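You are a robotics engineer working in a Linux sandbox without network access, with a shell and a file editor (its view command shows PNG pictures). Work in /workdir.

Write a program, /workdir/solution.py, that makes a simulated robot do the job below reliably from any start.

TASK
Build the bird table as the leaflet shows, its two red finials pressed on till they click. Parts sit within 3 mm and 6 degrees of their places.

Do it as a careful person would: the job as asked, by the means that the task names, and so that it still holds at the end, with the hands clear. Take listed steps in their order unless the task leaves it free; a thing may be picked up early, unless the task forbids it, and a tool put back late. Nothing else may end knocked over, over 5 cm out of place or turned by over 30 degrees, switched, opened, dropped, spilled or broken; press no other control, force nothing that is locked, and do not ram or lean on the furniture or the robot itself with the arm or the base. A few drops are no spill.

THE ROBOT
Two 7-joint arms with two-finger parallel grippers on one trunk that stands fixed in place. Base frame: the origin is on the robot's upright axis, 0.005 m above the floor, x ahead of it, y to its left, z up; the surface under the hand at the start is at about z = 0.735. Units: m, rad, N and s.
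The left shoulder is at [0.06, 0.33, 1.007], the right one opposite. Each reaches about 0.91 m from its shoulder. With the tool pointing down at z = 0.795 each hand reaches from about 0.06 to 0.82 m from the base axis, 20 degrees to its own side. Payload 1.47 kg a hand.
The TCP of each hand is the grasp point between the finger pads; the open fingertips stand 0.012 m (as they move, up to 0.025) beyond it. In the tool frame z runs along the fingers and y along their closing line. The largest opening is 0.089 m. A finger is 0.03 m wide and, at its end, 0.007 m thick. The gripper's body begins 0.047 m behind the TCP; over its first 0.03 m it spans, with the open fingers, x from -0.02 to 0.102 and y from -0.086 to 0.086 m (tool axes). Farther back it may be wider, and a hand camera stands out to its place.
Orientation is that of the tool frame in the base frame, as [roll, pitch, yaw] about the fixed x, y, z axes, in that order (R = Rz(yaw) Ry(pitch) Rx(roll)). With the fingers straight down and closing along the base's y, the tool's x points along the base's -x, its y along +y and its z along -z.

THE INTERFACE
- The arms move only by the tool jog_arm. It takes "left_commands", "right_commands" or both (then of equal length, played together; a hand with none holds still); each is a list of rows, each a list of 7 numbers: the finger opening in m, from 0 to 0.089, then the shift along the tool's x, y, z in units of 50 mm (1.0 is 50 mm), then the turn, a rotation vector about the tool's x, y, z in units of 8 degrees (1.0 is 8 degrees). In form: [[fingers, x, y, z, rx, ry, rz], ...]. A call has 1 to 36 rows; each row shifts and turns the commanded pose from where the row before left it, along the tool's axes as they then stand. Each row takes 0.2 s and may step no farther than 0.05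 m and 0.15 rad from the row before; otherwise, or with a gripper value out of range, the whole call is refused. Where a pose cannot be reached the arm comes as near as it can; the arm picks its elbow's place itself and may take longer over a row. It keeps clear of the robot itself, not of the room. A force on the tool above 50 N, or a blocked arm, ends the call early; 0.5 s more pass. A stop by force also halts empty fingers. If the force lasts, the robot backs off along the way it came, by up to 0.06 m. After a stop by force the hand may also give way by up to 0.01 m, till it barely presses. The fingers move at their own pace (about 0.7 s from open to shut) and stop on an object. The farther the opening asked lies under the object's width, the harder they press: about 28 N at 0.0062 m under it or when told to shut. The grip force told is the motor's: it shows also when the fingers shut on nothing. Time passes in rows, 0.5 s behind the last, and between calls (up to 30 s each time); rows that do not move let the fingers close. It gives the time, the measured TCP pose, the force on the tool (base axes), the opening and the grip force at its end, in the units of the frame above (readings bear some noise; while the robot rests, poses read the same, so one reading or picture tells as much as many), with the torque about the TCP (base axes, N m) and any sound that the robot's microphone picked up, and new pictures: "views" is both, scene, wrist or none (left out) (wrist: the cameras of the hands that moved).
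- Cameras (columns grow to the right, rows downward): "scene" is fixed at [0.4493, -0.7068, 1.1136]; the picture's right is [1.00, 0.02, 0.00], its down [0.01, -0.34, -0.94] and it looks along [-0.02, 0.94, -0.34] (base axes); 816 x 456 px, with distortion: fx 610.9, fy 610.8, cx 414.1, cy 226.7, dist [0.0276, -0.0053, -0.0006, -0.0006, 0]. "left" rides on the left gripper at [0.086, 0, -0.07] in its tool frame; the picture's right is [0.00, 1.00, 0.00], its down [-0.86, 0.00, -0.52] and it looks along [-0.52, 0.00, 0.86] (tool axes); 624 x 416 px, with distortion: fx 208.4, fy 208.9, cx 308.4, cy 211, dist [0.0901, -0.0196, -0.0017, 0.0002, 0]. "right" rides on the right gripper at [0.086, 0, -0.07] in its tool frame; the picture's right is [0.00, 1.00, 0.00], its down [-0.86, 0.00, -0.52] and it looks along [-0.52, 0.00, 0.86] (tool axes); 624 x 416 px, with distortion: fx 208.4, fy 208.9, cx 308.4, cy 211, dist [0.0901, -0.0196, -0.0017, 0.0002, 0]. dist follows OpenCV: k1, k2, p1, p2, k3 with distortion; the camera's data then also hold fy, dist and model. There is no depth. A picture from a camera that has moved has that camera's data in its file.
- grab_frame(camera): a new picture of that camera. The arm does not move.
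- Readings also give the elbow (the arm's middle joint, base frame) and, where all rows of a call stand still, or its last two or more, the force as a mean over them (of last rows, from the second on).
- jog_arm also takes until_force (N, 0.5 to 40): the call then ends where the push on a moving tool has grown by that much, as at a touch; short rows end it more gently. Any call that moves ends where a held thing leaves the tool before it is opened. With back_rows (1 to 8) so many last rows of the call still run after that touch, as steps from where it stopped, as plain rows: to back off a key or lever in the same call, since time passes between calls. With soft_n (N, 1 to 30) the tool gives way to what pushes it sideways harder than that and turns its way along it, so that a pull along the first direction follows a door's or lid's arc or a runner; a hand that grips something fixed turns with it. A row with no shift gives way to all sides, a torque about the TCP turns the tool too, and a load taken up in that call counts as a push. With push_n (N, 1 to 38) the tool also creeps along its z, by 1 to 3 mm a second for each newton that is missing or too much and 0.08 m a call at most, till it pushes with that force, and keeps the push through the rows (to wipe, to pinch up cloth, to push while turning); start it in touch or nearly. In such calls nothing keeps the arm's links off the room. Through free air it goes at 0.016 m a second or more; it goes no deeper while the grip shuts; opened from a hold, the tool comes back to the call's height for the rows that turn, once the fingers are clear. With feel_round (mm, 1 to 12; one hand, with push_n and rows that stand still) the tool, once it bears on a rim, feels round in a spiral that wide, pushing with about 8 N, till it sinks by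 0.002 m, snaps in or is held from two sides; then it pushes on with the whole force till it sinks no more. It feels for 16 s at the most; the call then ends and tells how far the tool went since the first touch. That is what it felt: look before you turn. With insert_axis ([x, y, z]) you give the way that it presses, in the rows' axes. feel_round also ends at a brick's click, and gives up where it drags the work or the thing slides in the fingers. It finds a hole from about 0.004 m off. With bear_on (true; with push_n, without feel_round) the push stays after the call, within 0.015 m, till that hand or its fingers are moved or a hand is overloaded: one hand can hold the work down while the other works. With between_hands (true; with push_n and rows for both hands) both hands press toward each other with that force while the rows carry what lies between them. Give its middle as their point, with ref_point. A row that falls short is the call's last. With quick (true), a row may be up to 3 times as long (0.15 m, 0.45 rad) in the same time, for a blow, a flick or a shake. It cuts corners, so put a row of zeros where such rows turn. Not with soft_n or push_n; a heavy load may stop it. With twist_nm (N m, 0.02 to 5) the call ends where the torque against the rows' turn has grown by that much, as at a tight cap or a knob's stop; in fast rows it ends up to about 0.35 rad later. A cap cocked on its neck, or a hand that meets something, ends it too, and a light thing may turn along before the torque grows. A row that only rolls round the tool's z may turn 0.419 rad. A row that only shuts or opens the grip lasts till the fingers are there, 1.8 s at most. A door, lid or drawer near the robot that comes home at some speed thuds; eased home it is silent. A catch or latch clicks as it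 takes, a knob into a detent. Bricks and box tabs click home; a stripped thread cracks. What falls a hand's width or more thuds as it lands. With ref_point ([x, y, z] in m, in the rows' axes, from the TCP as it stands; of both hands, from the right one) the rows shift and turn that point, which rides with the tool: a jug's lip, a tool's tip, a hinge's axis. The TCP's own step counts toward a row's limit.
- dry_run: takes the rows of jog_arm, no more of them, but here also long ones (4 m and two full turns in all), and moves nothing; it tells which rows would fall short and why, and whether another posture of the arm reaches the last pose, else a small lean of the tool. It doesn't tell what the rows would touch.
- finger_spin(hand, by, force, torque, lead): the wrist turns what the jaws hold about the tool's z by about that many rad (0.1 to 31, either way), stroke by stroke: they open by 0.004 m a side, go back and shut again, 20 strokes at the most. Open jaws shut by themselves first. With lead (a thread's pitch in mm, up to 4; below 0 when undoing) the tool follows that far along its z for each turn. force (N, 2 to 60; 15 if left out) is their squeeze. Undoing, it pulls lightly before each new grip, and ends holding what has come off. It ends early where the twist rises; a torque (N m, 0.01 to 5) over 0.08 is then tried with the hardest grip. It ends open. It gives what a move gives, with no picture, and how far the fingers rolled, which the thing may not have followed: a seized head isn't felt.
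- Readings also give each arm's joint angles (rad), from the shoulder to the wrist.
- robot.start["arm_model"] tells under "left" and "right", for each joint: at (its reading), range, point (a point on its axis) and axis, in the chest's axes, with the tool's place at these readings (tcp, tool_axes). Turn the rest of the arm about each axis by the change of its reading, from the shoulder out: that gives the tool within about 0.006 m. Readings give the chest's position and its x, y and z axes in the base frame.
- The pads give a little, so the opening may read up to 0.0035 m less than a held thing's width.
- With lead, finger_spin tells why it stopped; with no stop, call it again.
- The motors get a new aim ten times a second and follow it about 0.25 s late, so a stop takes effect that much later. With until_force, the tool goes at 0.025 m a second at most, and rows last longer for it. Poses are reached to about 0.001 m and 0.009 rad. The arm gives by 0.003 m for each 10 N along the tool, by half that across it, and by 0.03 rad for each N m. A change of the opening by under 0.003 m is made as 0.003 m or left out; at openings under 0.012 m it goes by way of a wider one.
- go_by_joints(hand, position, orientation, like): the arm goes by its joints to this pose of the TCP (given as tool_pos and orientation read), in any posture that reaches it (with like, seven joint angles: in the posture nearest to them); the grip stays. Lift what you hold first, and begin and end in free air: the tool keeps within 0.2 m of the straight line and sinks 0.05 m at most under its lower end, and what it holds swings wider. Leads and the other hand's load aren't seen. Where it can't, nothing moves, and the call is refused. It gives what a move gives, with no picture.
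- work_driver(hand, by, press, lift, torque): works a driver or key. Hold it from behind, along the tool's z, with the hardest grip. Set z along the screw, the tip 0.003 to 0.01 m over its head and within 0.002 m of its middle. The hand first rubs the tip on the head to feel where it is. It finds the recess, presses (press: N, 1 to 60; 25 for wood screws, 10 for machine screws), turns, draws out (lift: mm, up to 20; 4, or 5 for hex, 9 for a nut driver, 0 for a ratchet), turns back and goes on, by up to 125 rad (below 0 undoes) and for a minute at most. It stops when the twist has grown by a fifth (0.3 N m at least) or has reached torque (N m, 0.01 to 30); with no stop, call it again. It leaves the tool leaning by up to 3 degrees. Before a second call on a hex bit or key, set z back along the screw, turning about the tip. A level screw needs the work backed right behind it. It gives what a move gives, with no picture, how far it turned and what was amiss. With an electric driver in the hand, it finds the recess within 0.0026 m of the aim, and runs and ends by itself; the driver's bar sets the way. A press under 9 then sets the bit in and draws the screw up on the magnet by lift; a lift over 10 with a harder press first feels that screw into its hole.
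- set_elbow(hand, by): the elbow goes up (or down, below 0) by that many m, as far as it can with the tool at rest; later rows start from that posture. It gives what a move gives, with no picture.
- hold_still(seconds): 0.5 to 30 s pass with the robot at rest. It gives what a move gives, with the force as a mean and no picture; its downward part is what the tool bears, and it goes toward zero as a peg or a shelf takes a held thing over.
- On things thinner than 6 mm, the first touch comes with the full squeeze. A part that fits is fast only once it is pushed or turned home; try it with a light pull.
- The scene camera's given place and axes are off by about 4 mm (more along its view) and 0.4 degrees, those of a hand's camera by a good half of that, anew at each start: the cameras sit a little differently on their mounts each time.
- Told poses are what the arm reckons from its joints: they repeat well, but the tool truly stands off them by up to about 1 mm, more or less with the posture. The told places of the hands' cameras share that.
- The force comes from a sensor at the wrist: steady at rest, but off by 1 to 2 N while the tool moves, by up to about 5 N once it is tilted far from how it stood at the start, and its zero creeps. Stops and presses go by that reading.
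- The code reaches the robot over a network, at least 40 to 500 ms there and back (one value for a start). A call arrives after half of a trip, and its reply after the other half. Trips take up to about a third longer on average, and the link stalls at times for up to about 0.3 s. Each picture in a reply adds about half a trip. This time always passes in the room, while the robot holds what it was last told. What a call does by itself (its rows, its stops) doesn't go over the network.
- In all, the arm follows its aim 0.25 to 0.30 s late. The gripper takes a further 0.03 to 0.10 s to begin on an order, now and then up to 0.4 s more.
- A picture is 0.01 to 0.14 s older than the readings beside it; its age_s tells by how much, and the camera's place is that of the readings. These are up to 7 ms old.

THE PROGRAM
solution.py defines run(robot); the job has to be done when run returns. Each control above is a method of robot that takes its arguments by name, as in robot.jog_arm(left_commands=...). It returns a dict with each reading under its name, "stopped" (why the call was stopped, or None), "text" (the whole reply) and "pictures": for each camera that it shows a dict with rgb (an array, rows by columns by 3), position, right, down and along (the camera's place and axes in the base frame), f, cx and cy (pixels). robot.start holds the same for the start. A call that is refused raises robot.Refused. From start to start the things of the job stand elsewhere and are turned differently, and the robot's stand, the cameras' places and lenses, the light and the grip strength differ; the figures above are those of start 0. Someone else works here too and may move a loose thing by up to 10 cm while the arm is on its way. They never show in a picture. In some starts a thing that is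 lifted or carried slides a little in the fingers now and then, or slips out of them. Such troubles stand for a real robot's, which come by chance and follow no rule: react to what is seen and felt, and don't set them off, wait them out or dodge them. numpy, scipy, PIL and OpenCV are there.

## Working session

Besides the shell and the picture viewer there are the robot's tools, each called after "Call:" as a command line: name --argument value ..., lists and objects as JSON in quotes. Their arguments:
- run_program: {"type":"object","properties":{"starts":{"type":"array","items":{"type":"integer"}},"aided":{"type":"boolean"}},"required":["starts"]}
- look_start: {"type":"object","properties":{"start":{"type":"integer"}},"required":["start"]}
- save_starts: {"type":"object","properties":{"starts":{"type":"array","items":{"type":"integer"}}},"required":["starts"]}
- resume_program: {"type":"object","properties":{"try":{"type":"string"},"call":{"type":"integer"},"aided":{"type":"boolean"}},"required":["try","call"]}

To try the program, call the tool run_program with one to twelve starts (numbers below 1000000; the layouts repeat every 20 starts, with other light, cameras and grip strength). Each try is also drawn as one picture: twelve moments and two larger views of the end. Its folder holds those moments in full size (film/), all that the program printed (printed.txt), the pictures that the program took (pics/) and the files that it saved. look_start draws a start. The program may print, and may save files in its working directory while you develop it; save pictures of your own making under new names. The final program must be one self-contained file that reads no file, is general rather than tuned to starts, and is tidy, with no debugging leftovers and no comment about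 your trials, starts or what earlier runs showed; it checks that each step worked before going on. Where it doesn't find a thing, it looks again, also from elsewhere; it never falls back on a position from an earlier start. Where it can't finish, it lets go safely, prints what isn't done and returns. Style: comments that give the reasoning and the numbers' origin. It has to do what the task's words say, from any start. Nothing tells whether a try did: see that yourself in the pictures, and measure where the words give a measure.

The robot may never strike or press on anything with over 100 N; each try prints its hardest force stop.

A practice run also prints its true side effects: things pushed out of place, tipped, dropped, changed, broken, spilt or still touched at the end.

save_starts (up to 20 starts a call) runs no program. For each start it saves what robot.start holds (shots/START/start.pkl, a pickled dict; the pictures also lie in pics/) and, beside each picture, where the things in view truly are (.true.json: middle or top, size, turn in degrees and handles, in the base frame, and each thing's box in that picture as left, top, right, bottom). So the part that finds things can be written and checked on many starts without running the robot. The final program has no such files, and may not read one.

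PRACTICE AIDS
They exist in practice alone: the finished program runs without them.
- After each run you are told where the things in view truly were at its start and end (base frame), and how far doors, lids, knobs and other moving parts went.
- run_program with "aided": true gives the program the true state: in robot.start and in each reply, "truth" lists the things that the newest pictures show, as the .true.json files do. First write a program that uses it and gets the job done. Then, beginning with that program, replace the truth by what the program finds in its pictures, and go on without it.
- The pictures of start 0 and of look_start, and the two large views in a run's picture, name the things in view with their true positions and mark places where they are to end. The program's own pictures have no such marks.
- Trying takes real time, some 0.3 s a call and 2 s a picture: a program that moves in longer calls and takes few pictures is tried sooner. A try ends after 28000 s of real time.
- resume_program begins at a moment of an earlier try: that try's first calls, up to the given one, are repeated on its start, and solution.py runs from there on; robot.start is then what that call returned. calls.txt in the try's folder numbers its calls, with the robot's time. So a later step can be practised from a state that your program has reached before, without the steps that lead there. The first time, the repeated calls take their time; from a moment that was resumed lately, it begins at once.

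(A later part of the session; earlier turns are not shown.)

```bash
cd /workdir && cat dev/src/50_arm.py dev/src/60_bench.py
```

```text
# ----------------------------------------------------------------------------
# The arms
# ----------------------------------------------------------------------------

CLEAR_HEIGHT = 1.07  # 7 cm over the leaflet, the tallest thing on the table
MOST_ROWS = 36       # that one call of jog_arm takes


class Setback(Exception):
    """A step did not work out; looking again and starting it anew may help."""


class Kinematics:
    """One arm's geometry, from the robot's own model of it."""

    def __init__(self, start, side):
        model, chest = start["arm_model"][side], np.array(start["chest position"])
        self.zero = np.array(model["at"])
        self.low, self.high = np.transpose(model["range"])
        self.points, self.axes = model["point"] + chest, unit(np.array(model["axis"]))
        self.crosses = np.cross(np.eye(3), self.axes[:, None])  # for Rodrigues' formula
        rotation = Rotation.from_euler("xyz", start[side + "_orientation"]).as_matrix()
        self.tool = pose(rotation, model["tcp"] + chest)
        self.shoulder = self.points[0]
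        self.sense = np.sign(self.axes[0, 2])  # the arms mirror each other

    def chain(self, joints):
        """Tool poses, joint places and joint axes for rows of joint angles."""
        T = np.tile(np.eye(4), (len(joints), 1, 1))
        points, axes = np.zeros((2, len(joints), 7, 3))
        for i, angle in enumerate((joints - self.zero).T[..., None, None]):
            R = T[:, :3, :3]
            points[:, i], axes[:, i] = R @ self.points[i] + T[:, :3, 3], R @ self.axes[i]
            K = self.crosses[i]
            T[:, :3, :3] = R @ (np.eye(3) + np.sin(angle) * K + (1 - np.cos(angle)) * (K @ K))
            T[:, :3, 3] = points[:, i] - T[:, :3, :3] @ self.points[i]
        return T @ self.tool, points, axes

    def bearing(self, position):
        offset = position - self.shoulder
        return np.arctan2(offset[..., 1], offset[..., 0])

    def rough_postures(self, targets):
        joints = np.tile([0, 0.3, 0, 1.7, 0, 1.14, 0], (len(targets), 1))  # elbow up, tool down
        joints[:, 0] = self.sense * self.bearing(targets[:, :3, 3] - 0.2 * targets[:, :3, 2])
        roll = self.chain(joints)[0].transpose(0, 2, 1)[:, :3, :3] @ targets[:, :3, :3]
        joints[:, 6] = self.sense * np.arctan2(roll[:, 1, 0] - roll[:, 0, 1],
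                                               roll[:, 0, 0] + roll[:, 1, 1])
        return joints

    def postures(self, targets, near=None):
        """Joint angles for tool poses (elbow up, or near given ones), and which are in reach."""
        joints = self.rough_postures(targets) if near is None else np.tile(near, (len(targets), 1))
        for round_ in range(24):
            # The spare joint is spent on keeping the three rolling joints near their middles.
            pull = np.array([0, 0, 1, 0, 0.1, 0, 0.01]) * (2e-4 if round_ < 18 else 0)
            joints = np.clip(joints, self.low, self.high)
            tools, points, axes = self.chain(joints)
            twist = Rotation.from_matrix(targets[:, :3, :3] @ tools[:, :3, :3].transpose(0, 2, 1))
            error = np.hstack([targets[:, :3, 3] - tools[:, :3, 3], 0.3 * twist.as_rotvec()])
            J = np.concatenate([np.cross(axes, tools[:, None, :3, 3] - points), 0.3 * axes], 2)
            step = np.linalg.solve(J @ J.transpose(0, 2, 1) + np.diag(pull + 2e-4),
                                   J @ error[..., None] - (pull * joints)[..., None])[..., 0]
            joints = joints + step / np.maximum(1, np.abs(step).max(1, keepdims=True) / 0.4)
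        # The arm is straight at an elbow reading of 0.4.
        return np.clip(joints, self.low, self.high), (norm(error) < 0.5 * MM) & (joints[:, 3] > 0.6)

    def strain(self, targets):
        """A cost for each pose, growing as the arm stretches or a joint nears its stop."""
        joints, good = self.postures(targets)
        room = np.minimum(joints - self.low, self.high - joints).min(1)
        good &= (joints[:, 3] > 0.8) & (room > 0.2) & (np.abs(joints[:, 2]) < 0.7)
        cost = 3 * np.maximum(1.15 - joints[:, 3], 0) + 3 * np.maximum(0.5 - room, 0)
        return np.where(good, cost, np.inf)


class Arm:
    """One arm's readings and its plain moves."""

    def __init__(self, rig, side):
        self.rig, self.side = rig, side
        self.kinematics = Kinematics(rig.robot.start, side)
        self.mount = np.zeros(6)
        self.read(rig.robot.start)
        self.aim, self.jaws = self.T, WIDE_OPEN  # what the arm was last told
        self.held = self.carry = None            # its load, and the plan by which it took it
        self.failures = []                       # tool poses of carries that went wrong
        # It waits outside its own shoulder, higher than anything on the table.
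        self.outward = np.sign(self.kinematics.shoulder[1])
        self.waiting_pose = pointing_down((0.33, 0.55 * self.outward, CLEAR_HEIGHT),
                                          -90 * DEG * self.outward)

    def read(self, reply):
        rotation = Rotation.from_euler("xyz", reply[self.side + "_orientation"]).as_matrix()
        self.T = pose(rotation, reply[self.side + "_tool_pos"])
        self.joints = np.array(reply[self.side + "_joint angles"])
        self.force = np.array(reply[self.side + "_wrist_force"])  # dev
        self.opening = reply[self.side + "_gripper_width"]

    def load_at(self, T):
        """The gripper and what it holds, as they would stand with the tool at T."""
        bodies = [Body(gripper_shape(round(self.opening / MM)), T)]
        return bodies + ([Body(self.held.shape, T @ self.held.T)] if self.held else [])

    def grips(self, width):
        return -3.5 * MM < self.opening - width < 2.5 * MM  # the pads give by up to 3.5 mm

    def check(self, amiss):
        """Raise if a move went wrong. The robot then aims at where the tool stands."""
        if amiss:
            self.aim = self.T
        if self.held and self.opening < self.jaws + 1.5 * MM:
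            raise Setback(f"the {self.held.shape.name} slipped out of the fingers")
        if amiss:
            raise Setback(f"the {self.side} arm fell short")

    def swing(self, target, joints, halvings=2):
        """Go by the joints, which also brings a drifted elbow back up."""
        try:
            reply = self.rig.call(
                "go_by_joints", hand=self.side, position=target[:3, 3].tolist(),
                orientation=Rotation.from_matrix(target[:3, :3]).as_euler("xyz").tolist(),
                like=joints.tolist())
        except Setback:  # the robot refuses wide arcs; half an arc bulges a quarter as much
            if not halvings:
                raise
            halfway = (self.joints + joints) / 2
            self.swing(self.kinematics.chain(halfway[None])[0][0], halfway, halvings - 1)
            self.swing(target, joints, halvings - 1)
        else:
            self.aim = target
            self.check(reply["stopped"])

    def jog(self, steps, **options):
        rows = [[self.jaws, *map(float, step / spread(50, 8))] for step in steps]
        return self.rig.call("jog_arm", **{self.side + "_commands": rows}, **options)

    def follow(self, poses):
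        reply = self.jog([step_between(a, b) for a, b in zip([self.aim] + poses, poses)])
        self.aim = poses[-1]
        self.check(reply["stopped"] or "out of reach" in reply["text"]
                   or np.any(np.abs(step_between(self.aim, self.T)) > spread(6, 2)))

    def steps_to(self, target, pace):
        way = step_between(self.aim, target)
        count = int(min(max(norm(way[:3]) / pace, norm(way[3:]) / 0.1) + 1, MOST_ROWS))
        return stations(self.aim, target, count)[1:]

    def line(self, target, pace=25 * MM):
        """Go straight, pace m a row."""
        self.follow(self.steps_to(target, pace))

    def feel(self, target, pace, force):
        """Go straight till the push has grown by force (N), and tell whether it has."""
        start, poses = self.aim, self.steps_to(target, pace)
        reply = self.jog([step_between(a, b) for a, b in zip([start] + poses, poses)],
                         until_force=force)
        self.aim = target
        if reply["stopped"]:  # the robot then aims at the point of the line next to the tool
            way = step_between(start, target)
            gone = step_between(start, self.T)[:3] @ way[:3] / (way[:3] @ way[:3] + 1e-12)
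            self.aim = nudged(start, way * gone)
        self.check("out of reach" in reply["text"])
        return bool(reply["stopped"])

    def set_jaws(self, opening):
        opening = float(np.clip(opening, 0, WIDE_OPEN))
        if opening != self.jaws:
            self.jaws = opening
            self.jog([np.zeros(6)])


class Rig:
    """The robot: its two arms, its cameras and its microphone."""

    def __init__(self, robot):
        self.robot = robot
        self.arms = [Arm(self, "left"), Arm(self, "right")]
        self.mounts = {"scene": np.zeros(6), **{arm.side: arm.mount for arm in self.arms}}
        self.clicked = False

    def other(self, arm):
        return self.arms[arm is self.arms[0]]

    def call(self, control, **arguments):
        try:
            reply = getattr(self.robot, control)(**arguments)
        except self.robot.Refused as refusal:
            raise Setback(f"{control} was refused: {refusal}") from refusal
        for arm in self.arms:
            if arm.side + "_tool_pos" in reply:
                arm.read(reply)
        self.clicked |= any(sound in str(reply.get("heard")) for sound in ("click", "snap"))
        return reply

    def view(self, camera):
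        reply = self.call("grab_frame", camera=camera)
        grippers = [arm.load_at(arm.T)[0] for arm in self.arms]
        return View(reply["pictures"][camera], self.mounts[camera],
                    {arm: arm.T for arm in self.arms}, grippers)


# ----------------------------------------------------------------------------
# The bench: what is on it, and moving about over it
# ----------------------------------------------------------------------------

TABLE_TOP = ((0.2, -0.7), (1.1, 0.95))  # all that the hands reach, and the leaflet behind it
CONVINCING = 0.45                       # support: real things get 0.5 to 0.9, chance under 0.4
REFUTED = 0.28                          # what is left to a thing that is not there


class Bench:
    """Where everything is believed to be. built starts with the floor, which carries the rest."""

    def __init__(self, rig):
        self.rig = rig
        self.fixtures, self.loose, self.built = [], [], []
        self.table = 0.735  # as stated, until it has been measured

    @property
    def bodies(self):
        return self.fixtures + self.loose + self.built

    @property
    def scenery(self):
        return self.bodies + [arm.held for arm in self.rig.arms if arm.held]

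    def goal(self, place):
        return self.built[0].T @ place.T

    def occupant(self, place, bodies):
        """The part that sits in a place, a little closer than the 3 mm allowed, or None."""
        goal = Body(place.shape, self.goal(place))
        leeway = CATCH if place.shape is FINIAL else 0
        return next((body for body in bodies if body.shape is place.shape
                     and norm(body.centre - goal.centre) < 2.3 * MM + leeway
                     and body.shape.apart(body.T, goal.T) < 4.5 * MM + leeway), None)

    def mates(self, place):
        """The built parts that take the part of this place."""
        goal = Body(place.shape, self.goal(place))
        return [body for body in self.built
                if body.shape is place.mate and body.gap_to(goal, 2 * MM) < 2 * MM]

    def lacking(self, shape):
        """How many parts of this shape are unaccounted for."""
        return (sum(place.shape is shape for place in PLACES)
                - sum(body.shape is shape for body in self.scenery))

    def clearance(self, body, enough, bodies=None):
        gaps = [body.gap_to(other, enough) for other in (self.bodies if bodies is None else bodies)]
        return min([enough, body.corners[:, 2].min() - self.table] + gaps)

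    # -- moving ---------------------------------------------------------------

    def is_clear(self, arm, poses, margin):
        other = self.rig.other(arm)
        obstacles = self.bodies + other.load_at(other.T)
        return all(self.clearance(body, margin, obstacles) >= margin
                   for T in poses for body in arm.load_at(T))

    def drawn_in(self, arm, T, margin, near=None):
        """T, brought towards the shoulder till it is in reach and clear; None if it never is."""
        inward = unit((arm.kinematics.shoulder - T[:3, 3]) * (1, 1, 0))
        poses = np.array([shift(inward * way) @ T for way in np.arange(0, 0.25, 0.015)])
        joints, good = arm.kinematics.postures(poses, near)
        return next(((T, q) for T, q in zip(poses[good], joints[good])
                     if self.is_clear(arm, [T], margin)), None)

    def make_way_for(self, arm):
        other = self.rig.other(arm)
        if not other.held:
            self.park(other)

    def park(self, arm):
        if not np.allclose(arm.aim, arm.waiting_pose):
            self.cross(arm, arm.waiting_pose)

    def travel(self, arm, target):
        self.make_way_for(arm)
        self.cross(arm, target)

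    def cross(self, arm, target):
        """Go up, across and down to target, no higher than the things on the way demand."""
        rises = (0, 0.025, 0.05, 0.08, 0.12, 0.16, 0.21, 0.27, 0.34)
        # A hand that stopped in touch with something has no clear way up, but must take it.
        for leaving, rise in itertools.product((3 * MM, -5 * MM), rises):
            height = min(arm.aim[2, 3], target[2, 3]) + rise
            ends = [self.drawn_in(arm, shift(Z * max(height - T[2, 3], 0)) @ T, 18 * MM, near)
                    for T, near in ((arm.aim, arm.joints), (target, None))]
            if not all(ends):
                continue
            (up, first), (over, last) = ends
            if (self.is_clear(arm, arm.kinematics.chain(np.linspace(first, last, 30))[0], 17 * MM)
                    and self.is_clear(arm, stations(arm.aim, up, 6)[1:], leaving)
                    and self.is_clear(arm, stations(target, over, 6)[1:], 2 * MM)):
                if not np.allclose(up, arm.aim):
                    arm.line(up)
                arm.swing(over, last)
                if not np.allclose(over, target):
                    arm.line(target)
                return
        raise Setback(f"the {arm.side} arm has no clear way")

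    # -- looking --------------------------------------------------------------

    def look_from(self, arm, poses):
        """Yields a view from each of the tool poses, or from as near as the arm gets."""
        self.make_way_for(arm)
        for T in poses:
            stand = self.drawn_in(arm, T, 35 * MM)  # room for the fingers to open out of the view
            if not stand:
                continue
            try:
                self.cross(arm, stand[0])
            except Setback:
                if arm.held:
                    raise
                continue
            if not arm.held:
                arm.set_jaws(WIDE_OPEN)
            yield self.rig.view(arm.side)

    def look_round(self, point, skew=0):
        """Four close views of a point. Their two slants also tell how the camera is mounted."""
        arm = min(self.rig.arms, key=lambda a: (not a.held, norm(a.kinematics.shoulder - point)))
        bearing = arm.kinematics.bearing(point) + skew
        views = list(self.look_from(arm, [
            pointing_down(point, bearing - yaw * DEG * arm.outward, pitch * DEG) @ shift(-0.21 * Z)
            for yaw, pitch in [(135, 35), (45, -15), (-45, -15), (-135, 35)]]))
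        return views or [self.rig.view(arm.side)]

    def calibrate(self, views, reach):
        """Fit everything known together with the cameras' mounts."""
        fit(views, [resting(body) for body in self.bodies], self.bodies, reach, True)
        self.table = np.mean([body.T[2, 3] for body in self.built[:1] + self.fixtures[:2]])

    def find_large(self, views, shape, levels, patch=TABLE_TOP):
        found = search(views, shape, patch, [pose()], levels, self.bodies, 6)
        agreement, body = next(found, (0, None))
        log("found", round(agreement, 2), body and desc(body))  # dev
        if agreement < REFUTED:  # the cameras are not calibrated yet, so little is asked
            raise Setback(f"the {shape.name} is nowhere to be seen")
        return body

    def ways_to_lie(self, shape, effort):
        """Turns and heights to search: as laid out (0), on any face (1), leaning or on top (2)."""
        levels = self.table + np.array([0, TRAY_HEIGHT, TRAY_HEIGHT + 6 * MM])  # rails, floor
        if effort == 0:
            return [(shape.rests[:2 if shape is FINIAL else 1], levels)]
        if effort == 1:
            return [(shape.rests, levels)]
        tops = np.unique(np.round([body.corners[:, 2].max() for body in self.loose + self.built], 2))
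        leaning = [turn(axis * angle * DEG) @ rest for rest in shape.rests[:3]
                   for axis in (X, Y) for angle in (-36, -18, 18, 36)]
        return [(shape.rests[:3], tops), (leaning, levels[:2])]

    def find_parts(self, views, patch, effort):
        """Search for all that is lacking. Large parts first: small outlines fit within theirs."""
        for shape in sorted(HOLDS, key=lambda shape: -shape.radius):
            for rests, levels in self.ways_to_lie(shape, effort):
                if not self.lacking(shape):
                    break
                plain = [view.without(self.scenery) for view in views]
                found = search(plain, shape, patch, rests, levels, self.bodies)
                for agreement, body in itertools.islice(found, self.lacking(shape)):
                    log("found", effort, round(agreement, 2), desc(body))  # dev
                    if agreement > CONVINCING - 0.05:  # some of its own edges are rubbed out too
                        self.loose.append(body)

    def survey(self, skew):
        """Find the large things from high up, then the parts from close to the trays."""
        self.fixtures, self.loose, self.built = [], [], []
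        wide = [self.rig.view(camera) for camera in self.rig.mounts]
        for arm, spots in zip(self.rig.arms, [(0.25, 0.55), (0.0, -0.25)]):
            yaw = skew - 90 * DEG * arm.outward
            wide += self.look_from(
                arm, [pointing_down((0.52, y, CLEAR_HEIGHT), yaw, 10 * DEG) for y in spots])
        self.built.append(self.find_large(wide, FLOOR, self.table + np.arange(-8, 17, 8) * MM))
        self.calibrate(wide, 4)
        behind = ((self.built[0].centre[0] + 0.15, TABLE_TOP[0][1]), TABLE_TOP[1])
        for shape, patch in ((BARE_TRAY, TABLE_TOP), (BARE_TRAY, TABLE_TOP), (LEAFLET, behind)):
            self.fixtures.append(self.find_large(wide, shape, [self.table], patch))
        trays = sorted(self.fixtures[:2], key=lambda tray: tray.centre[1])
        close = [view for tray in trays for view in self.look_round(tray.centre, skew)]
        self.calibrate(wide + close, 8)
        for effort in (0, 0, 1):  # the parts found sharpen the calibration, and that the search
            self.find_parts(wide[:1] + close, patch_round([t.centre for t in trays], 0.28), effort)
            self.calibrate(wide + close, 3)
        self.fixtures[:2] = [
            max((Body(shape, tray.T @ twin) for shape in TRAYS for twin in BARE_TRAY.twins),
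                key=lambda body: support(close, [body], self.loose)[0]) for tray in trays]
        log("table", self.table, {k: m / spread(1, 1) for k, m in self.rig.mounts.items()})  # dev
        log("supports", np.array([support(close, [body], self.bodies)[0] for body in self.loose]))  # dev

    # -- keeping up to date ---------------------------------------------------

    def follow_floor(self, views):
        """Refine the place of all that is built, and tell whether it is still about there."""
        freedom = Freedom(self.built, spread((3, 3, 0.1), (0.03, 0.03, 2)))
        fit(views, [freedom], self.scenery, 6)
        agreement, shown = support(views, self.built, self.scenery)
        log("  floor", freedom.step / spread(1, 1), round(agreement, 2), round(shown, 1))  # dev
        return agreement > CONVINCING - 0.05 or shown < 0.3

    def find_floor(self):
        """Look for the floor round its last place, and move all that is built along with it."""
        floor, others = self.built[0], self.fixtures + self.loose
        views = self.look_round(floor.centre + Z * 0.03)
        found = next(search(views, FLOOR, patch_round(floor.centre, 0.15), [pose()], [self.table],
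                            others, 6), (0, floor))[1]
        log("FLOOR SEARCH", desc(found))  # dev
        # Its middle may be hidden, and its outline alone is the same either way round.
        options = [[Body(body.shape, T @ inverse(floor.T) @ body.T) for body in self.built]
                   for T in (floor.T, found.T, found.T @ HALF_TURN)]
        self.built = max(options, key=lambda built: support(views, built, built + others)[0])
        self.follow_floor(views)

    def review(self, point, skew, effort):
        """Look round a point, forget what is not there, and search for what is lacking."""
        views = self.look_round(np.r_[point[:2], self.table + 0.02], skew)
        if not self.follow_floor(views):
            self.find_floor()
        for body in self.loose + self.built[1:]:
            trial, others = Body(body.shape, body.T), [b for b in self.scenery if b is not body]
            fit(views, [resting(trial)], others, 4)
            agreement, shown = support(views, [trial], others)
            if shown > 1.2 and agreement < 0.5: log("  review", round(agreement, 2), round(shown, 1), desc(body))  # dev
            if shown < 1.2:
                continue
            if body in self.built:
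                if agreement < REFUTED - 0.05:
                    self.built.remove(body)
            elif agreement < CONVINCING - 0.05:
                self.loose.remove(body)
            else:
                body.T = trial.T
        for place in PLACES:  # a part may have dropped into its place, or onto it
            if self.lacking(place.shape) and self.mates(place):
                agreement, shown, body = self.seating(views, place)
                if agreement > CONVINCING and shown > 0.4 and not any(map(body.overlaps, self.bodies)):
                    self.loose.append(body)
        self.find_parts(views, patch_round(point, 0.22), effort)

    def hunt(self, shape, near, skew):
        """Find the parts of a shape that are lacking: round a point, then all over the table."""
        spots = [np.array([x, y]) for x in (0.38, 0.66) for y in np.arange(-0.4, 0.7, 0.26)]
        spots = sorted(spots + [near[:2]], key=lambda spot: norm(spot - near[:2]))
        for some, effort in itertools.product((spots[:4], spots[4:]), (1, 2)):
            for spot in some:
                if self.lacking(shape):
                    self.review(spot, skew * effort, effort)

    def confirm(self, views, part):
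        """Refine a part's place before the fingers close on it, and check that it is there."""
        # Two views on the way down give its height, on which the arms differ by a millimetre or so.
        tilt = 0.05 if part.shape.is_round else 0.3
        height = 0.1 if len(views) == 1 else 0.7
        others = [body for body in self.bodies if body is not part]
        before = part.centre  # dev
        fit(views, [Freedom([part], spread((2, 2, height), (tilt, tilt, 3)))], others, 5)
        agreement = support(views, [part], others)[0]
        # A long part that was slid along itself still fits fairly, so look for a better fit.
        rest, level = turn_onto(part.T[2, :3], Z), part.corners[:, 2].min()
        better, rival = next(search(views[-1:], part.shape, patch_round(part.centre, 0.11), [rest],
                                    [level], others), (0, part))
        log("  confirm", round(agreement, 2), (part.centre - before) / MM, "rival", round(better, 2), round(part.shape.apart(part.T, rival.T) / MM))  # dev
        if agreement < REFUTED or (better > max(support(views[-1:], [part], others)[0], CONVINCING)
                                   + 0.05 and part.shape.apart(part.T, rival.T) > 7 * MM):
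            if part in self.loose:
                self.loose.remove(part)
            raise Setback(f"a {part.shape.name} has been moved")

    def locate(self, place, views):
        """Where a part has to go, going by the very parts that take it."""
        goal, mates = Body(place.shape, self.goal(place)), self.mates(place)
        copies = [Body(mate.shape, mate.T) for mate in mates]
        freedom = Freedom(copies, spread((1, 1, 0.3), (0.1, 0.1, 0.5)), shift(goal.centre))
        fit(views, [freedom], copies + [body for body in self.scenery if body not in mates], 3)
        log("  mates", len(mates), freedom.step / spread(1, 1))  # dev
        return copies[0].T @ inverse(mates[0].T) @ goal.T

    def seating(self, views, place):
        """The likeliest way in which a part sits at a place: its support, views of it, and it."""
        # It may be seated, stand on the rim or on a ledge, or have only one end in.
        shape, goal = place.shape, self.goal(place)
        starts = [(0.08, pose())]
        for rise in {place.depth, 6 * MM}:
            starts.append((0, shift(Z * rise)))
            for axis in [Y, -Y] + [X, -X] * (shape is DISH):
                tilt = turn_about(shape.centre, axis * rise / shape.radius / 1.8)
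                starts.append((0, shift(Z * rise / 2) @ tilt))
        options = []
        for benefit, T in starts:
            body = Body(shape, goal @ T)
            fit(views, [Freedom([body], spread(1, 0.7))], self.bodies, 4)
            options.append((benefit, *support(views, [body], self.bodies), body))
        best = max(options, key=lambda option: option[0] + option[1])
        log("  SITS", shape.name, np.array([o[1] for o in options]), round(best[2], 1), round(shape.apart(best[3].T, goal) / MM, 1), (moved(inverse(goal), best[3].centre) - shape.centre) / MM)  # dev
        return best[1:]

    def inspect(self, arm, place):
        """See how a part that was just let go sits: from where the hand is, and from the side."""
        centre = moved(self.goal(place), place.shape.centre)
        yaw = np.arctan2(arm.T[0, 1], -arm.T[1, 1])
        sides = np.array([pointing_down(centre, yaw + angle * DEG, -10 * DEG) @ shift(-0.13 * Z)
                          for angle in (90, -90, 50, -50, 130, -130)])
        sides = sides[np.argsort(arm.kinematics.strain(sides), kind="stable")]
        views = [self.rig.view(arm.side), *itertools.islice(self.look_from(arm, sides), 1)]
        self.follow_floor(views)
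        log("  built", np.array([support(views, [b], self.bodies) for b in self.built]).T.round(1).tolist())  # dev
        agreement, _, body = self.seating(views, place)
        if agreement < REFUTED + 0.05:
            raise Setback(f"the {place.shape.name} did not stay in its place")
        self.loose.append(body)
```

```bash
cd /workdir && cat dev/src/70_plan.py
```

```text
# ----------------------------------------------------------------------------
# Choosing hands and grips
# ----------------------------------------------------------------------------

# Where a hold's point may lie on the 30 mm pad: so far off its middle, and from its tip.
# The spots near the corners let a slanted hand take a low part.
PAD_SPOTS = [(0, 12), (0, 8), (0, 5.5), (0, 3.5)] + [
    (side * aside, deep) for side in (-1, 1)
    for aside, deep in [(7, 8), (9.5, 5.5), (7, 3.5), (9.5, 4), (11.5, 3.5)]]
MOST_LEAN = 62 * DEG  # beyond it the wrist would be on the table
HOVER = 0.055         # the fingers wait so far back, which clears even a post's tenon
RELAY_COST, HANDOVER_COST = 2.0, 5.0  # on a scale where a hand that leans 30 degrees costs 1

# One carry: the tool is at start @ grip when it takes the part, at goal @ grip when it lets go.
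Carry = collections.namedtuple("Carry", "cost arm part grip width opening start goal")
# One carry, or two that meet in the air; a final route ends in the bird table.
Route = collections.namedtuple("Route", "cost carries final")


def cheapest(options):
    return min(filter(None, options), key=lambda option: option.cost, default=None)


def way_out(T):
    """The direction in which a part leaves its seat: its own z, unless it lies on its side."""
    return T[:3, 2] * np.sign(T[2, 2]) if abs(T[2, 2]) > 0.8 else Z


def lean_cost(tools):
    lean = np.arccos(np.clip(-tools[..., 2, 2], -1, 1))
    return np.where(lean < MOST_LEAN, (lean / (30 * DEG)) ** 2, np.inf)


def approach(tool, opening):
    """The open gripper at a tool pose and on its way there."""
    shape = gripper_shape(round(opening / MM))
    return [Body(shape, tool @ shift(-Z * back)) for back in (0, 0.02, 0.04)]


@functools.lru_cache(maxsize=None)
def grips_of(shape):
    """Tool poses in the part's frame for each hold, slant and pad spot; their widths and costs."""
    grips = []
    for (point, axis, width, cost), slant in itertools.product(HOLDS[shape], range(0, 360, 15)):
        frame = shift(np.multiply(point, MM)) @ turn_onto(Y, axis) @ turn(Y * slant * DEG)
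        grips += [(frame @ shift((aside * MM, 0, deep * MM - fingertip(width * MM))),
                   width * MM, cost + 5 / deep + abs(aside) / 50) for aside, deep in PAD_SPOTS]
    return [np.array(column) for column in zip(*grips)]


class Stance:
    """What each grip would cost one arm, for a part at one pose or any that looks the same."""

    def __init__(self, bench, arm, part, T):
        if part.shape.is_round:  # its holds close along y, so that is made level
            T = T @ turn(Z * np.arctan2(T[2, 1], T[2, 0]))
        self.bench, self.arm, self.part = bench, arm, part
        self.obstacles = [body for body in bench.bodies if body is not part] + [Body(part.shape, T)]
        self.grips, self.widths, self.own_costs = grips_of(part.shape)
        self.poses = T @ np.array(part.shape.twins)
        self.openings = {}
        tools = self.poses @ self.grips[:, None]
        self.costs = lean_cost(tools)
        underside = self.obstacles[-1].corners[:, 2].min()
        for width in set(self.widths):  # no bit of the hand may be as low as that
            these = (self.widths == width)[:, None] & (self.costs < np.inf)
            heights = tools[these, 2, :3] @ gripper_shape(round(width / MM)).corners.T
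            room = heights.min(1) + tools[these, 2, 3] - underside
            self.costs[these] += np.where(room > 1.2 * MM, 0, np.inf)
        # The pad spots lie so close together that the first one tells the reach for all.
        asked = self.costs.reshape(-1, len(PAD_SPOTS), len(self.poses)).min(1) < np.inf
        strain = np.zeros(asked.shape)
        if asked.any():
            first = tools[::len(PAD_SPOTS)][asked]
            strain[asked] = arm.kinematics.strain(shift(Z * 0.015) @ first)
            for beyond in (first @ shift(-Z * HOVER), shift(way_out(T) * 0.045) @ first):
                strain[asked] += np.where(arm.kinematics.postures(beyond)[1], 0, np.inf)
        self.costs += np.repeat(strain, len(PAD_SPOTS), 0)
        for failed in arm.failures:  # within 2 cm and 25 degrees of a pose that did not work out
            self.costs += 0.4 * ((norm(tools[..., :3, 3] - failed[:3, 3]) < 0.02)
                                 & ((tools[..., :3, :3] * failed[:3, :3]).sum((-1, -2)) > 2.8))

    def confirm(self, grip):
        """Add the cost of crowding to a grip's best pose. It is slow, so it is done on demand."""
        key = grip, self.costs[grip].argmin()
        if key in self.openings:
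            return True
        tool, cost = self.poses[key[1]] @ self.grips[grip], np.inf
        for slack, extra in ((10 * MM, 0), (4 * MM, 1.5)):
            self.openings[key] = self.widths[grip] + slack
            rooms = (self.bench.clearance(body, 4 * MM, self.obstacles)
                     for body in approach(tool, self.openings[key]))
            room = next(rooms)
            if room > 1.2 * MM and min(rooms) > 1.2 * MM:
                cost = extra + (4 - room / MM) / 4
                break
        self.costs[key] += cost
        return False


def best_carry(start, goal, whim=0):
    """The cheapest grip that suits two stances, or None. whim is added to the grips' costs."""
    while True:
        costs = start.costs.min(1) + goal.costs.min(1) + start.own_costs
        grip = (costs + whim).argmin()
        if costs[grip] == np.inf:
            return None
        if start.confirm(grip) and goal.confirm(grip):
            first, last = start.costs[grip].argmin(), goal.costs[grip].argmin()
            opening = min(start.openings[grip, first], goal.openings[grip, last])
            return Carry(costs[grip], start.arm, start.part, start.grips[grip], start.widths[grip],
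                         opening, start.poses[first], goal.poses[last])


def meeting_pose(bench, give, take, twin):
    """(cost, pose) of a part in the air at which both hands have their grips, or None."""
    grips = give.grip, twin @ take.grip
    giving, taking = approach(grips[0], give.opening), approach(grips[1], take.opening)
    pairs = [(giving[0], body) for body in taking] + [(taking[0], body) for body in giving]
    if any(one.gap_to(other, 5 * MM) < 5 * MM for one, other in pairs):
        return None
    # The line between the wrists runs across the robot, so each arm keeps to its own side.
    across = unit((grips[1] - grips[0])[:3, 2]) * give.arm.outward
    facing = turn_onto(across, Y) @ shift(-give.part.shape.centre)
    poses = np.array([shift((0.48, y, bench.table + height)) @ turn(Z * yaw * DEG)
                      @ turn(Y * pitch * DEG) @ facing
                      for y in (-0.12, 0.12) for height in (0.15, 0.22, 0.3)
                      for yaw in (-30, 0, 30) for pitch in range(0, 360, 30)])
    poses = poses[np.maximum(*((poses @ grip)[:, 2, 2] for grip in grips)) < 0.1]
    costs = 5 * (poses[:, 2, 3] - bench.table)  # the lower, the less harm in a fall
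    for carry, grip in zip((give, take), grips):
        costs += carry.arm.kinematics.strain(poses @ grip) + 1 + (poses @ grip)[:, 2, 2]
    bodies = giving + taking + [Body(give.part.shape, pose())]
    return next(((costs[i], poses[i]) for i in np.argsort(costs) if costs[i] < np.inf and all(
        bench.clearance(Body(body.shape, poses[i] @ body.T), 0.03) >= 0.03 for body in bodies)), None)


def best_handover(start, goal):
    """Two carries that pass a part from hand to hand, which can turn it any way up; or None."""
    # There are millions of pairs of grips, so a sample is drawn that favours the cheap ones.
    dice, twins = np.random.default_rng(0), start.part.shape.twins
    samples, routes = [], []
    for _ in range(150):
        give, take = (best_carry(stance, stance, -dice.gumbel(size=len(stance.grips)))
                      for stance in (start, goal))
        if not (give and take):
            return None
        samples.append((give.cost / 2 + take.cost, give, take, twins[dice.integers(len(twins))]))
    for cost, give, take, twin in sorted(samples, key=lambda sample: sample[0]):
        meeting = len(routes) < 4 and meeting_pose(start.bench, give, take, twin)
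        if meeting:
            carries = [give._replace(goal=meeting[1]), take._replace(start=meeting[1] @ twin)]
            routes.append(Route(cost + meeting[0] / 3, carries, False))
    return cheapest(routes)


def free_spots(bench, part, rest):
    """Poses in which a part could be put down, those that both arms reach best first."""
    shape = part.shape
    others = [body for body in bench.bodies if body is not part]
    # The table's own edges are not known, but it does extend between the things on it.
    walls = ConvexHull(np.vstack([body.corners[:, :2] for body in bench.fixtures])).equations
    grid = np.mgrid[0.36:0.75:0.03, -0.3:0.6:0.03].reshape(2, -1).T
    reach = np.max([norm(grid - arm.kinematics.shoulder[:2]) for arm in bench.rig.arms], 0)
    lying = rest @ shift(-shape.centre)
    lying[2, 3] -= moved(lying, shape.skin)[:, 2].min()
    yaws = np.arange(0, max(shape.yaw_period(rest[2, :3]) - 0.1, 0.1), 30 * DEG)
    for spot, yaw in itertools.product(grid[np.argsort(reach)], yaws):
        body = Body(shape, shift(np.r_[spot, bench.table]) @ turn(Z * yaw) @ lying)
        feet = np.c_[body.corners[:, :2], np.full(len(shape.corners), bench.table + 5 * MM)]
        if any(tray.distance(feet).max() < -4 * MM for tray in bench.fixtures[:2]):
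            body.T[2, 3] += TRAY_HEIGHT
        # Raised a little, it must be as far from all else as from what it would stand on.
        if (feet[:, :2] @ walls[:, :2].T + walls[:, 2]).max() < -0.02 and all(
                bench.clearance(Body(shape, shift(Z * rise) @ body.T), rise, others) > rise - 2 * MM
                for rise in (4 * MM, 20 * MM)):
            yield body.T


def stopovers(bench, part):
    """Yields both arms' stances at free spots: with the part upright, then lying as it does."""
    shape = part.shape
    rests = [rest for rest in shape.rests if shape not in CANNOT_STAND or abs(rest[2, 2]) < 0.9]
    ups = part.T[2, :3] @ np.array(shape.twins)[:, :3, :3]
    for i in sorted({0, np.argmax([max(ups @ rest[2, :3]) for rest in rests])}):
        for T in itertools.islice(free_spots(bench, part, rests[i]), 24):
            yield [Stance(bench, arm, part, T) for arm in bench.rig.arms]


def best_route(bench, parts, goal):
    """The first leg of the best way to bring one of the parts to a goal, or None.

    If no hand can both take a part and set it in with ease, the part is put down where, and
    turned how, a second carry becomes easy. Where one hand cannot do that, two do.
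    """
    arms = bench.rig.arms
    starts = {part: [Stance(bench, arm, part, part.T) for arm in arms] for part in parts}
    goals = {part: [Stance(bench, arm, part, goal) for arm in arms] for part in parts}
    direct = cheapest(cheapest(map(best_carry, starts[part], goals[part])) for part in parts)
    routes = [direct and Route(direct.cost, [direct], True)]
    if direct and direct.cost < 2 * RELAY_COST:
        return routes[0]
    easiest = cheapest(best_carry(start, start) for part in parts for start in starts[part])
    if not easiest:
        return None
    starts, goals = starts[easiest.part], goals[easiest.part]
    onwards = [[], []]  # for each arm: (cost from there on, stance) of spots that it can serve
    for stops in stopovers(bench, easiest.part):
        second = cheapest(map(best_carry, stops, goals))
        for start, stop, onward in zip(starts, stops, onwards) if second else []:
            first = best_carry(start, stop)
            if first:  # a put-down needs little accuracy, so an awkward one counts less
                routes.append(Route(first.cost / 3 + second.cost + RELAY_COST, [first], False))
            elif not onward and best_carry(stop, stop):
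                onward.append((second.cost + RELAY_COST, stop))
        if len(routes) > 16:
            break
    for start, last, onward in zip(starts[::-1], goals, onwards):
        for further, end in [(0, last)] + onward:
            if not any(route and route.cost < further + HANDOVER_COST + 1 for route in routes):
                route = best_handover(start, end)
                routes.append(route and Route(route.cost + further + HANDOVER_COST, route.carries,
                                              end is last))
    return cheapest(routes)


def make_room(bench, parts):
    """A route that takes the first of the parts that can be moved to a free spot, or None."""
    for part in parts:
        starts = [Stance(bench, arm, part, part.T) for arm in bench.rig.arms]
        for stops in stopovers(bench, part) if cheapest(map(best_carry, starts, starts)) else []:
            carry = cheapest(map(best_carry, starts, stops))
            if carry and part.shape.apart(carry.start, carry.goal) > 0.03:
                return Route(carry.cost, [carry], False)
    return None


def plan(bench, place):
    """The next route towards filling a place."""
    def near(bodies, margin):
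        return [other for other in bench.loose if other not in bodies
                and any(body.gap_to(other, margin) < margin for body in bodies)]

    goal = bench.goal(place)
    room = [Body(place.shape, goal @ shift(Z * rise)) for rise in (0, place.depth)]
    in_the_way = near(room, 4 * MM)
    parts = [body for body in in_the_way or bench.loose if body.shape is place.shape]
    route = ((len(in_the_way) < 2 and best_route(bench, parts, goal))
             or make_room(bench, in_the_way + near(parts + room, 15 * MM) + parts))
    if not route:
        raise Setback(f"no way was found to bring a {place.shape.name} to its place")
    return route
```

```bash
cd /workdir && cat dev/src/80_build.py; cat dev/rec.py
```

```text
# ----------------------------------------------------------------------------
# Handling the parts
# ----------------------------------------------------------------------------

GENTLE = 3.0       # N; just above the force sensor's error in motion
SEATED = 1.5 * MM  # the height at which a seated part is felt scatters by about 1 mm
GOLDEN_ANGLE = 137.5 * DEG


def take(bench, carry):
    """Grip a part and lift it, from the table or out of the other hand."""
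    arm, part, giver = carry.arm, carry.part, bench.rig.other(carry.arm)
    part.T, views = carry.start, []
    if giver.held:
        bench.travel(giver, giver.carry.goal @ inverse(giver.held.T))
        look_at_load(bench, giver, [])
        part.T = giver.T @ giver.held.T @ inverse(giver.carry.goal) @ carry.start

    def sight():
        views.append(bench.rig.view(arm.side))
        if giver.held:
            fit(views, [Freedom([part], spread(1.5, 0.7))], [], 6)
            log("  in the air", support(views, [part], []), step_between(carry.start, part.T) / spread(1, 1))  # dev
        else:
            bench.confirm(views, part)
        return part.T @ carry.grip

    arm.set_jaws(carry.opening)
    hover = part.T @ carry.grip @ shift(-Z * HOVER)
    bench.travel(arm, hover)
    tool = sight()
    try:
        arm.line(tool @ shift(-Z * (HOVER - 0.01)))
        if arm.feel(tool, 4 * MM, GENTLE):
            log("  touched on the way down", step_between(arm.T, tool) / spread(1, 1), arm.force)  # dev
            if norm(step_between(arm.T, tool)[:3]) > 2.5 * MM:
                raise Setback(f"the fingers met something by the {part.shape.name}")
            arm.line(shift(Z * 0.7 * MM) @ arm.aim)  # so that they close without scraping
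        tool = sight()
        arm.set_jaws(carry.width - 8 * MM)
        log("  gripped", round((arm.opening - carry.width) / MM, 1), step_between(arm.T, tool) / spread(1, 1), arm.force)  # dev
        if not arm.grips(carry.width):
            raise Setback(f"the fingers missed the {part.shape.name}")
    except Setback:
        arm.set_jaws(carry.opening)
        arm.line(hover)
        raise
    # Closing has centred the part between the pads and squared it up with them.
    left_over = step_between(arm.T, tool) * (1, 0, 1, 0, 1, 0)
    arm.held = Body(part.shape, nudged(pose(), left_over) @ inverse(carry.grip), arm)
    arm.carry = carry
    if giver.held:
        let_go(giver)
    else:
        bench.loose.remove(part)
        arm.line(shift(way_out(part.T) * 0.03) @ arm.aim, 10 * MM)


def look_at_load(bench, arm, views, proof=0.2):
    """Add a picture to views, and find from them all how the part sits in the fingers.

    Little of it shows, so a slide is believed only if it fits better by proof.
    """
    views.append(bench.rig.view(arm.side))
    plain = [view.without(bench.bodies, [arm.held]) for view in views]
    pads = shift(Z * (fingertip(arm.carry.width) - 8 * MM))

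    def fitted(step, doubt, reach):
        body = Body(arm.held.shape, nudged(pads, step) @ inverse(pads) @ arm.held.T, arm)
        fit(plain, [Freedom([body], doubt, pads)], [], reach)
        return support(plain, [body], [])[0], body.T

    steady = fitted(np.zeros(6), spread((0.2, 0.3, 0.02), 0.3), 3)
    slides = [sign * np.eye(6)[i] * spread(4, 6) for i in (0, 2, 4) for sign in (-1, 1)]
    slid = max((fitted(step, spread((3, 0.3, 3), (0.3, 5, 0.3)), 6) for step in slides),
               key=lambda option: option[0])
    rel = lambda T: step_between(pads, T @ inverse(arm.held.T) @ pads) / spread(1, 1)  # dev
    log("  in hand", round(steady[0], 2), rel(steady[1]), "loose", round(slid[0], 2), rel(slid[1]), "SLID" * bool(slid[0] > steady[0] + proof))  # dev
    arm.held.T = slid[1] if slid[0] > steady[0] + proof else steady[1]


def let_go(arm):
    arm.held = None
    arm.set_jaws(arm.carry.opening)
    arm.line(arm.aim @ shift(-Z * HOVER), 12 * MM)


def put_down(bench, arm, T):
    bench.travel(arm, shift(Z * 0.025) @ T @ inverse(arm.held.T))
    look_at_load(bench, arm, [])
    tool = T @ inverse(arm.held.T)
    if not arm.feel(shift(Z * 7 * MM) @ tool, 4 * MM, GENTLE):
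        arm.feel(shift(-Z * 0.015) @ tool, 1 * MM, GENTLE)
    log("  put down", (arm.T - tool)[:3, 3] / MM)  # dev
    bench.loose.append(Body(arm.held.shape, T))
    let_go(arm)


def free_hand(bench, arm):
    """Put down what the hand still holds, on the first free spot that suits its grip."""
    if arm.held and not arm.grips(arm.carry.width):
        arm.held = None
    if not arm.held:
        return
    shape, grip = arm.held.shape, inverse(arm.held.T)
    rest = min(shape.rests, key=lambda rest: lean_cost(rest @ np.array(shape.twins) @ grip).min())
    for T in itertools.islice(free_spots(bench, arm.held, rest), 60):
        poses = T @ np.array(shape.twins)
        costs = lean_cost(poses @ grip) + arm.kinematics.strain(shift(Z * 0.03) @ poses @ grip)
        T = poses[costs.argmin()]
        if costs.min() < np.inf and all(bench.clearance(body, MM) >= MM
                                        for body in approach(T @ grip, arm.carry.opening)):
            break
    else:
        T = arm.carry.start
    put_down(bench, arm, T)


class Insertion:
    """Setting the held part into its place.

    The fits are as close as the arm's own scatter, about 0.4 mm, so a part may land on a rim.
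    It is then wiggled, and failing that lifted a little and tapped down at spots round about.
    """

    ROUNDS, TAPS = 4, 10

    def __init__(self, bench, arm, place):
        self.bench, self.arm, self.place = bench, arm, place
        self.goal = bench.goal(place)
        self.twin = inverse(self.goal) @ arm.carry.goal

    def tool_at(self, height, aside=pose()):
        return self.goal @ shift(Z * height) @ aside @ self.twin @ inverse(self.arm.held.T)

    @property
    def height(self):
        """How far the part stands over its seat."""
        return (inverse(self.goal) @ self.arm.T @ self.arm.held.T @ inverse(self.twin))[2, 3]

    def shifted(self, vector):
        """The tool's aim, shifted along the axes of the place."""
        return shift(self.goal[:3, :3] @ vector) @ self.arm.aim

    def line_up(self, proof):
        """Look at the part and its place together, on the way down to just over it."""
        bench, arm, hover, views = self.bench, self.arm, self.place.depth + 0.025, []
        bench.travel(arm, self.tool_at(hover))
        look_at_load(bench, arm, views, 1)
        if not bench.follow_floor(views):
            bench.find_floor()
            self.goal, views = bench.goal(self.place), []
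            bench.travel(arm, self.tool_at(hover))
        self.goal = bench.goal(self.place)
        arm.line(self.tool_at(self.place.depth + 7 * MM), 10 * MM)
        look_at_load(bench, arm, views, proof)
        bench.follow_floor(views[-1:])
        self.goal = bench.locate(self.place, views)

    def lower(self):
        """Go down till the part bears on something, and tell whether that is its seat."""
        for force in (GENTLE, 2 * GENTLE):
            if not self.arm.feel(self.shifted(-Z * (self.height + 0.01)), 1 * MM, force):
                raise Setback(f"the {self.place.shape.name} finds nothing to sit on")
            log("  down", force, (inverse(self.goal) @ self.arm.T @ self.arm.held.T @ inverse(self.twin))[:3, 3] / MM, self.arm.force)  # dev
            if self.height < SEATED + CATCH * (self.place.shape is FINIAL):
                return True
        return False

    def wiggle(self):
        """Rub round in a spiral and back, aiming 2.5 mm too low, which presses with 4 N."""
        rows = np.arange(MOST_ROWS)
        radii = np.interp(rows, (0, 28, rows[-1]), (0, 1.4 * MM, 0))
        sunk = np.interp(rows, (-1, 3), (0, 2.5 * MM))
        path = np.c_[radii * np.cos(0.8 * rows), radii * np.sin(0.8 * rows), -sunk]
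        log("  wiggle")  # dev
        self.arm.follow([self.shifted(vector) for vector in path])

    def spot(self, tap, pitch):
        """Taps lie on a sunflower spiral, narrow along the closing line where the camera is sure."""
        across = unit((inverse(self.goal) @ self.arm.T)[:3, 1] * (1, 1, 0))
        angle = tap * GOLDEN_ANGLE
        way = np.cos(angle) * np.cross(across, Z) + 0.6 * np.sin(angle) * across
        return shift(pitch * np.sqrt(tap) * way) @ turn(Z * 0.25 * DEG * np.sin(1.7 * tap))

    def tap_round(self, pitch):
        # Nothing but the seat stops a part this low, though it may have slid in the fingers.
        engaged = min(self.place.depth / 2, 4.5 * MM)
        for tap in range(self.TAPS):
            over = self.height + 2.5 * MM if tap else self.place.depth + 4 * MM
            self.arm.follow([self.shifted(Z * (over - self.height)),
                             self.tool_at(over, self.spot(tap, pitch))])
            seated = self.lower()
            if not seated and (tap % 4 == 1 or self.height < engaged):
                self.wiggle()
                seated = self.lower() or self.height < engaged
            if seated:
                log("  TAPS", self.place.shape.name, tap + 1, round(self.height / MM, 1))  # dev
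                return True
        return False

    def run(self):
        for round_ in range(self.ROUNDS):
            self.line_up(0.08 if round_ else 0.2)
            seated = False
            try:
                seated = self.tap_round((0.5 + 0.2 * round_) * MM * (-1) ** round_)
            finally:
                if not seated:
                    rise = self.place.depth + 0.025 - self.height
                    self.arm.line(self.shifted(Z * rise), 4 * MM)
            if seated:
                return
        raise Setback(f"the {self.place.shape.name} does not go in")


def press_home(bench, T):
    """Press on the ball of the finial at T with shut fingertips, ever harder, till it clicks."""
    rig, (centre, radius) = bench.rig, FINIAL.knobs[0]
    tools = np.array([pointing_down(moved(T, centre), yaw * DEG, pitch * DEG)
                      @ shift(-Z * (radius + fingertip(0)))
                      for pitch in range(-30, 31, 10) for yaw in range(0, 360, 20)])
    free = [bench.clearance(Body(gripper_shape(0), shift(Z * 0.02) @ tool), 0.012) >= 0.012
            for tool in tools]
    costs = np.array([np.where(free, 6 * lean_cost(tools), np.inf) + 0.2 * len(arm.failures)
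                      + arm.kinematics.strain(shift(Z * 0.015) @ tools) for arm in rig.arms])
    hand, best = np.unravel_index(costs.argmin(), costs.shape)
    arm, tool = rig.arms[hand], tools[best]
    if costs[hand, best] == np.inf:
        raise Setback("no hand can press on the finial")
    arm.set_jaws(0)
    bench.travel(arm, shift(Z * 0.025) @ tool)
    arm.line(shift(Z * 7 * MM) @ tool)
    for force in (GENTLE, 10, 16, 22, 28, 34, 40):  # push fits take up to 35 N
        bears = arm.feel(shift(-Z * 0.028) @ tool, 1.5 * MM, force)
        log("  press", force, round((arm.T[2, 3] - tool[2, 3]) / MM, 1), arm.force, rig.clicked)  # dev
        if rig.clicked or not bears:
            break
    arm.line(shift(Z * 0.035) @ tool)
    if not rig.clicked:
        raise Setback("the finial does not click")


# ----------------------------------------------------------------------------
# The job
# ----------------------------------------------------------------------------

class Builder:
    TURNS = 20  # for one place; a carry takes one, and a setback a second for looking again

    def __init__(self, robot):
        self.rig = Rig(robot)
        self.bench = Bench(self.rig)
        self.order = PLACES
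        self.carries = []  # those under way

    def vacant(self):
        built = self.bench.built
        return [place for place in self.order if not (built and self.bench.occupant(place, built))]

    def survey(self):
        """Find everything, from other sides if need be. A part or two can be hunted for later."""
        bench = self.bench
        for skew in (0, 20, -20, 40):
            try:
                bench.survey(skew * DEG)
            except Setback as setback:
                print(f"Looking again: {setback}.")
                log("SETBACK", setback)  # dev
                continue
            if len(bench.loose) >= len(PLACES) - 2 - abs(skew) / 10:
                # Within a step the far places come first, so the hand need not reach over parts.
                self.order = [place for step in STEPS
                              for place in sorted(step, key=lambda place: -bench.goal(place)[0, 3])]
                return
        raise Setback("the kit was not found")

    def advance(self, place):
        """Do the next thing towards filling a place."""
        bench, self.carries = self.bench, []
        part = bench.occupant(place, bench.loose)
        if not part:
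            route = plan(bench, place)
            log("PLAN", place.shape.name, route.final, round(route.cost, 1), *[(c.arm.side, [int(np.degrees(np.arccos(np.clip(-(T @ c.grip)[2, 2], -1, 1)))) for T in (c.start, c.goal)], (c.grip[:3, 3] / MM).round().tolist()) for c in route.carries])  # dev
            self.carries, last = route.carries, route.carries[-1]
            for carry in route.carries:
                take(bench, carry)
            if not route.final:
                put_down(bench, last.arm, last.goal)
                return
            self.rig.clicked = False
            Insertion(bench, last.arm, place).run()
            let_go(last.arm)
            if place.shape is FINIAL and self.rig.clicked:
                bench.loose.append(Body(FINIAL, bench.goal(place)))
            else:
                bench.inspect(last.arm, place)
            return
        if place.shape is FINIAL and not self.rig.clicked:
            press_home(bench, bench.goal(place))
        self.rig.clicked = False
        bench.loose.remove(part)
        bench.built.append(Body(place.shape, bench.goal(place)))
        for arm in self.rig.arms:
            arm.failures.clear()
        dump(bench, f"bench{len(bench.built) - 1}")  # dev

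    def regroup(self, place, skew):
        """After a setback: free the hands, and see how things stand where it happened."""
        bench = self.bench
        parts = [body for body in bench.loose if body.shape is place.shape]
        spot = (bench.built[:1] + parts)[-1].centre
        for carry in self.carries[::-1]:
            carry.arm.failures += [carry.start @ carry.grip, carry.goal @ carry.grip]
            spot = moved(carry.arm.T, Z * HOVER)
        self.carries = []
        for arm in self.rig.arms:
            free_hand(bench, arm)
        bench.review(spot, skew, 1)
        bench.hunt(place.shape, spot, skew + 40 * DEG)
        dump(bench, f"regroup{_REC.n}")  # dev

    def build(self):
        if not self.bench.built:  # dev
            self.survey()
        dump(self.bench, "bench")  # dev
        turns, troubled = collections.Counter(), False
        while self.vacant():
            place = self.vacant()[0]
            turns[id(place)] += 1
            if turns[id(place)] > self.TURNS:
                dump(self.bench, "stuck")  # dev
                raise Setback(f"the {place.shape.name} could not be brought into its place")
            try:
                if troubled:
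                    self.regroup(place, 25 * DEG * np.sin(turns[id(place)] - 2))
                else:
                    self.advance(place)
                troubled = False
            except Setback as setback:
                print(f"Looking again: {setback}.")
                log("SETBACK", setback)  # dev
                troubled = True

    def stand_back(self):
        """Put down whatever is still held, and take the hands away."""
        for arm in sorted(self.rig.arms, key=lambda arm: not arm.held):
            try:
                free_hand(self.bench, arm)
                self.bench.park(arm)
            except Setback as setback:
                print(f"The {arm.side} hand stays where it is: {setback}.")


def run(robot):
    builder = Builder(robot)
    try:
        builder.build()
        print("The bird table is built, and both finials have clicked.")
    except Setback as setback:
        left = collections.Counter(place.shape.name for place in builder.vacant())
        print(f"Stopped, as {setback}. Not done:",
              ", ".join(f"{count} x {name}" for name, count in left.items()))
    finally:
        builder.stand_back()
# ---- dev recorder -----------------------------------------------------------
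import pickle as _pk, time as _tm, traceback as _tb
np.set_printoptions(precision=2,suppress=True,linewidth=200)
_LOG=None; _REC=None
def log(*a):
    print(f'[{_REC.n if _REC else 0}]',*a,file=_LOG,flush=True)
def desc(b): return f"{b.shape.name} {b.centre/MM} {Rotation.from_matrix(b.T[:3,:3]).as_euler('xyz',degrees=True)}"
def dump(bench,name):
    _pk.dump(dict(table=bench.table,mounts=bench.rig.mounts,n=_REC.n,aims=[(a.aim,a.jaws) for a in bench.rig.arms],**{k:[(b.shape.name,b.T) for b in getattr(bench,k)] for k in('fixtures','loose','built')}),open(f'{name}.pkl','wb'))
class _Rec:
    def __init__(s,robot):
        s.r=robot; s.start=robot.start; s.Refused=robot.Refused; s.f=open('rec.pkl','wb'); s.n=0; s.put('start',{},robot.start); s.t=0
    def put(s,name,k,o):
        if isinstance(o,dict):
            o=dict(o); o['pictures']={c:{a:b for a,b in p.items() if a!='rgb'} for c,p in o.get('pictures',{}).items()}
        _pk.dump((name,k,o),s.f); s.f.flush()
    def __getattr__(s,name):
        def f(**k):
            s.n+=1; t=_tm.time()
            try: o=getattr(s.r,name)(**k)
            except s.Refused as e: s.put(name,k,str(e)); log('REFUSED',name,e); raise
            s.t+=_tm.time()-t
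            s.put(name,k,o)
            if o.get('heard'): log('HEARD',o['heard'])
            if o.get('stopped') and 'until_force' not in k: log('STOPPED',o['stopped'])
            return o
        return f
_run=run
def run(robot):
    global _LOG,_REC
    _LOG=open('log.txt','w'); _REC=_Rec(robot); t=_tm.time()
    try: _run(_REC)
    except Exception as e: log(_tb.format_exc()); print('EXC',repr(e))
    finally: log('wall',round(_tm.time()-t),'in calls',round(_REC.t),'cpu',round(_tm.process_time()))
def resumed(robot,run_dir,name):
    "dev: a Builder in the state of a dump"
    d='/workdir/runs/'+run_dir; now=robot.start
    f=open(d+'/rec.pkl','rb'); robot.start=_pk.load(f)[2]
    robot.f.seek(0); robot.f.truncate(); robot.put('start',{},{**robot.start,'pictures':{c:p for c,p in now.get('pictures',{}).items()}})
    B=Builder(robot); D=_pk.load(open(f'{d}/{name}.pkl','rb')); b=B.bench
    S={s.name:s for s in list(globals().values())+TRAYS if isinstance(s,Shape)}
    for k in D['mounts']: B.rig.mounts[k][:]=D['mounts'][k]
    for k in('fixtures','loose','built'): setattr(b,k,[Body(S[n],T) for n,T in D[k]])
    b.table=D['table']
    for a,(aim,jaws) in zip(B.rig.arms,D['aims']): a.read(now); a.aim,a.jaws=aim,jaws
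    return B
```

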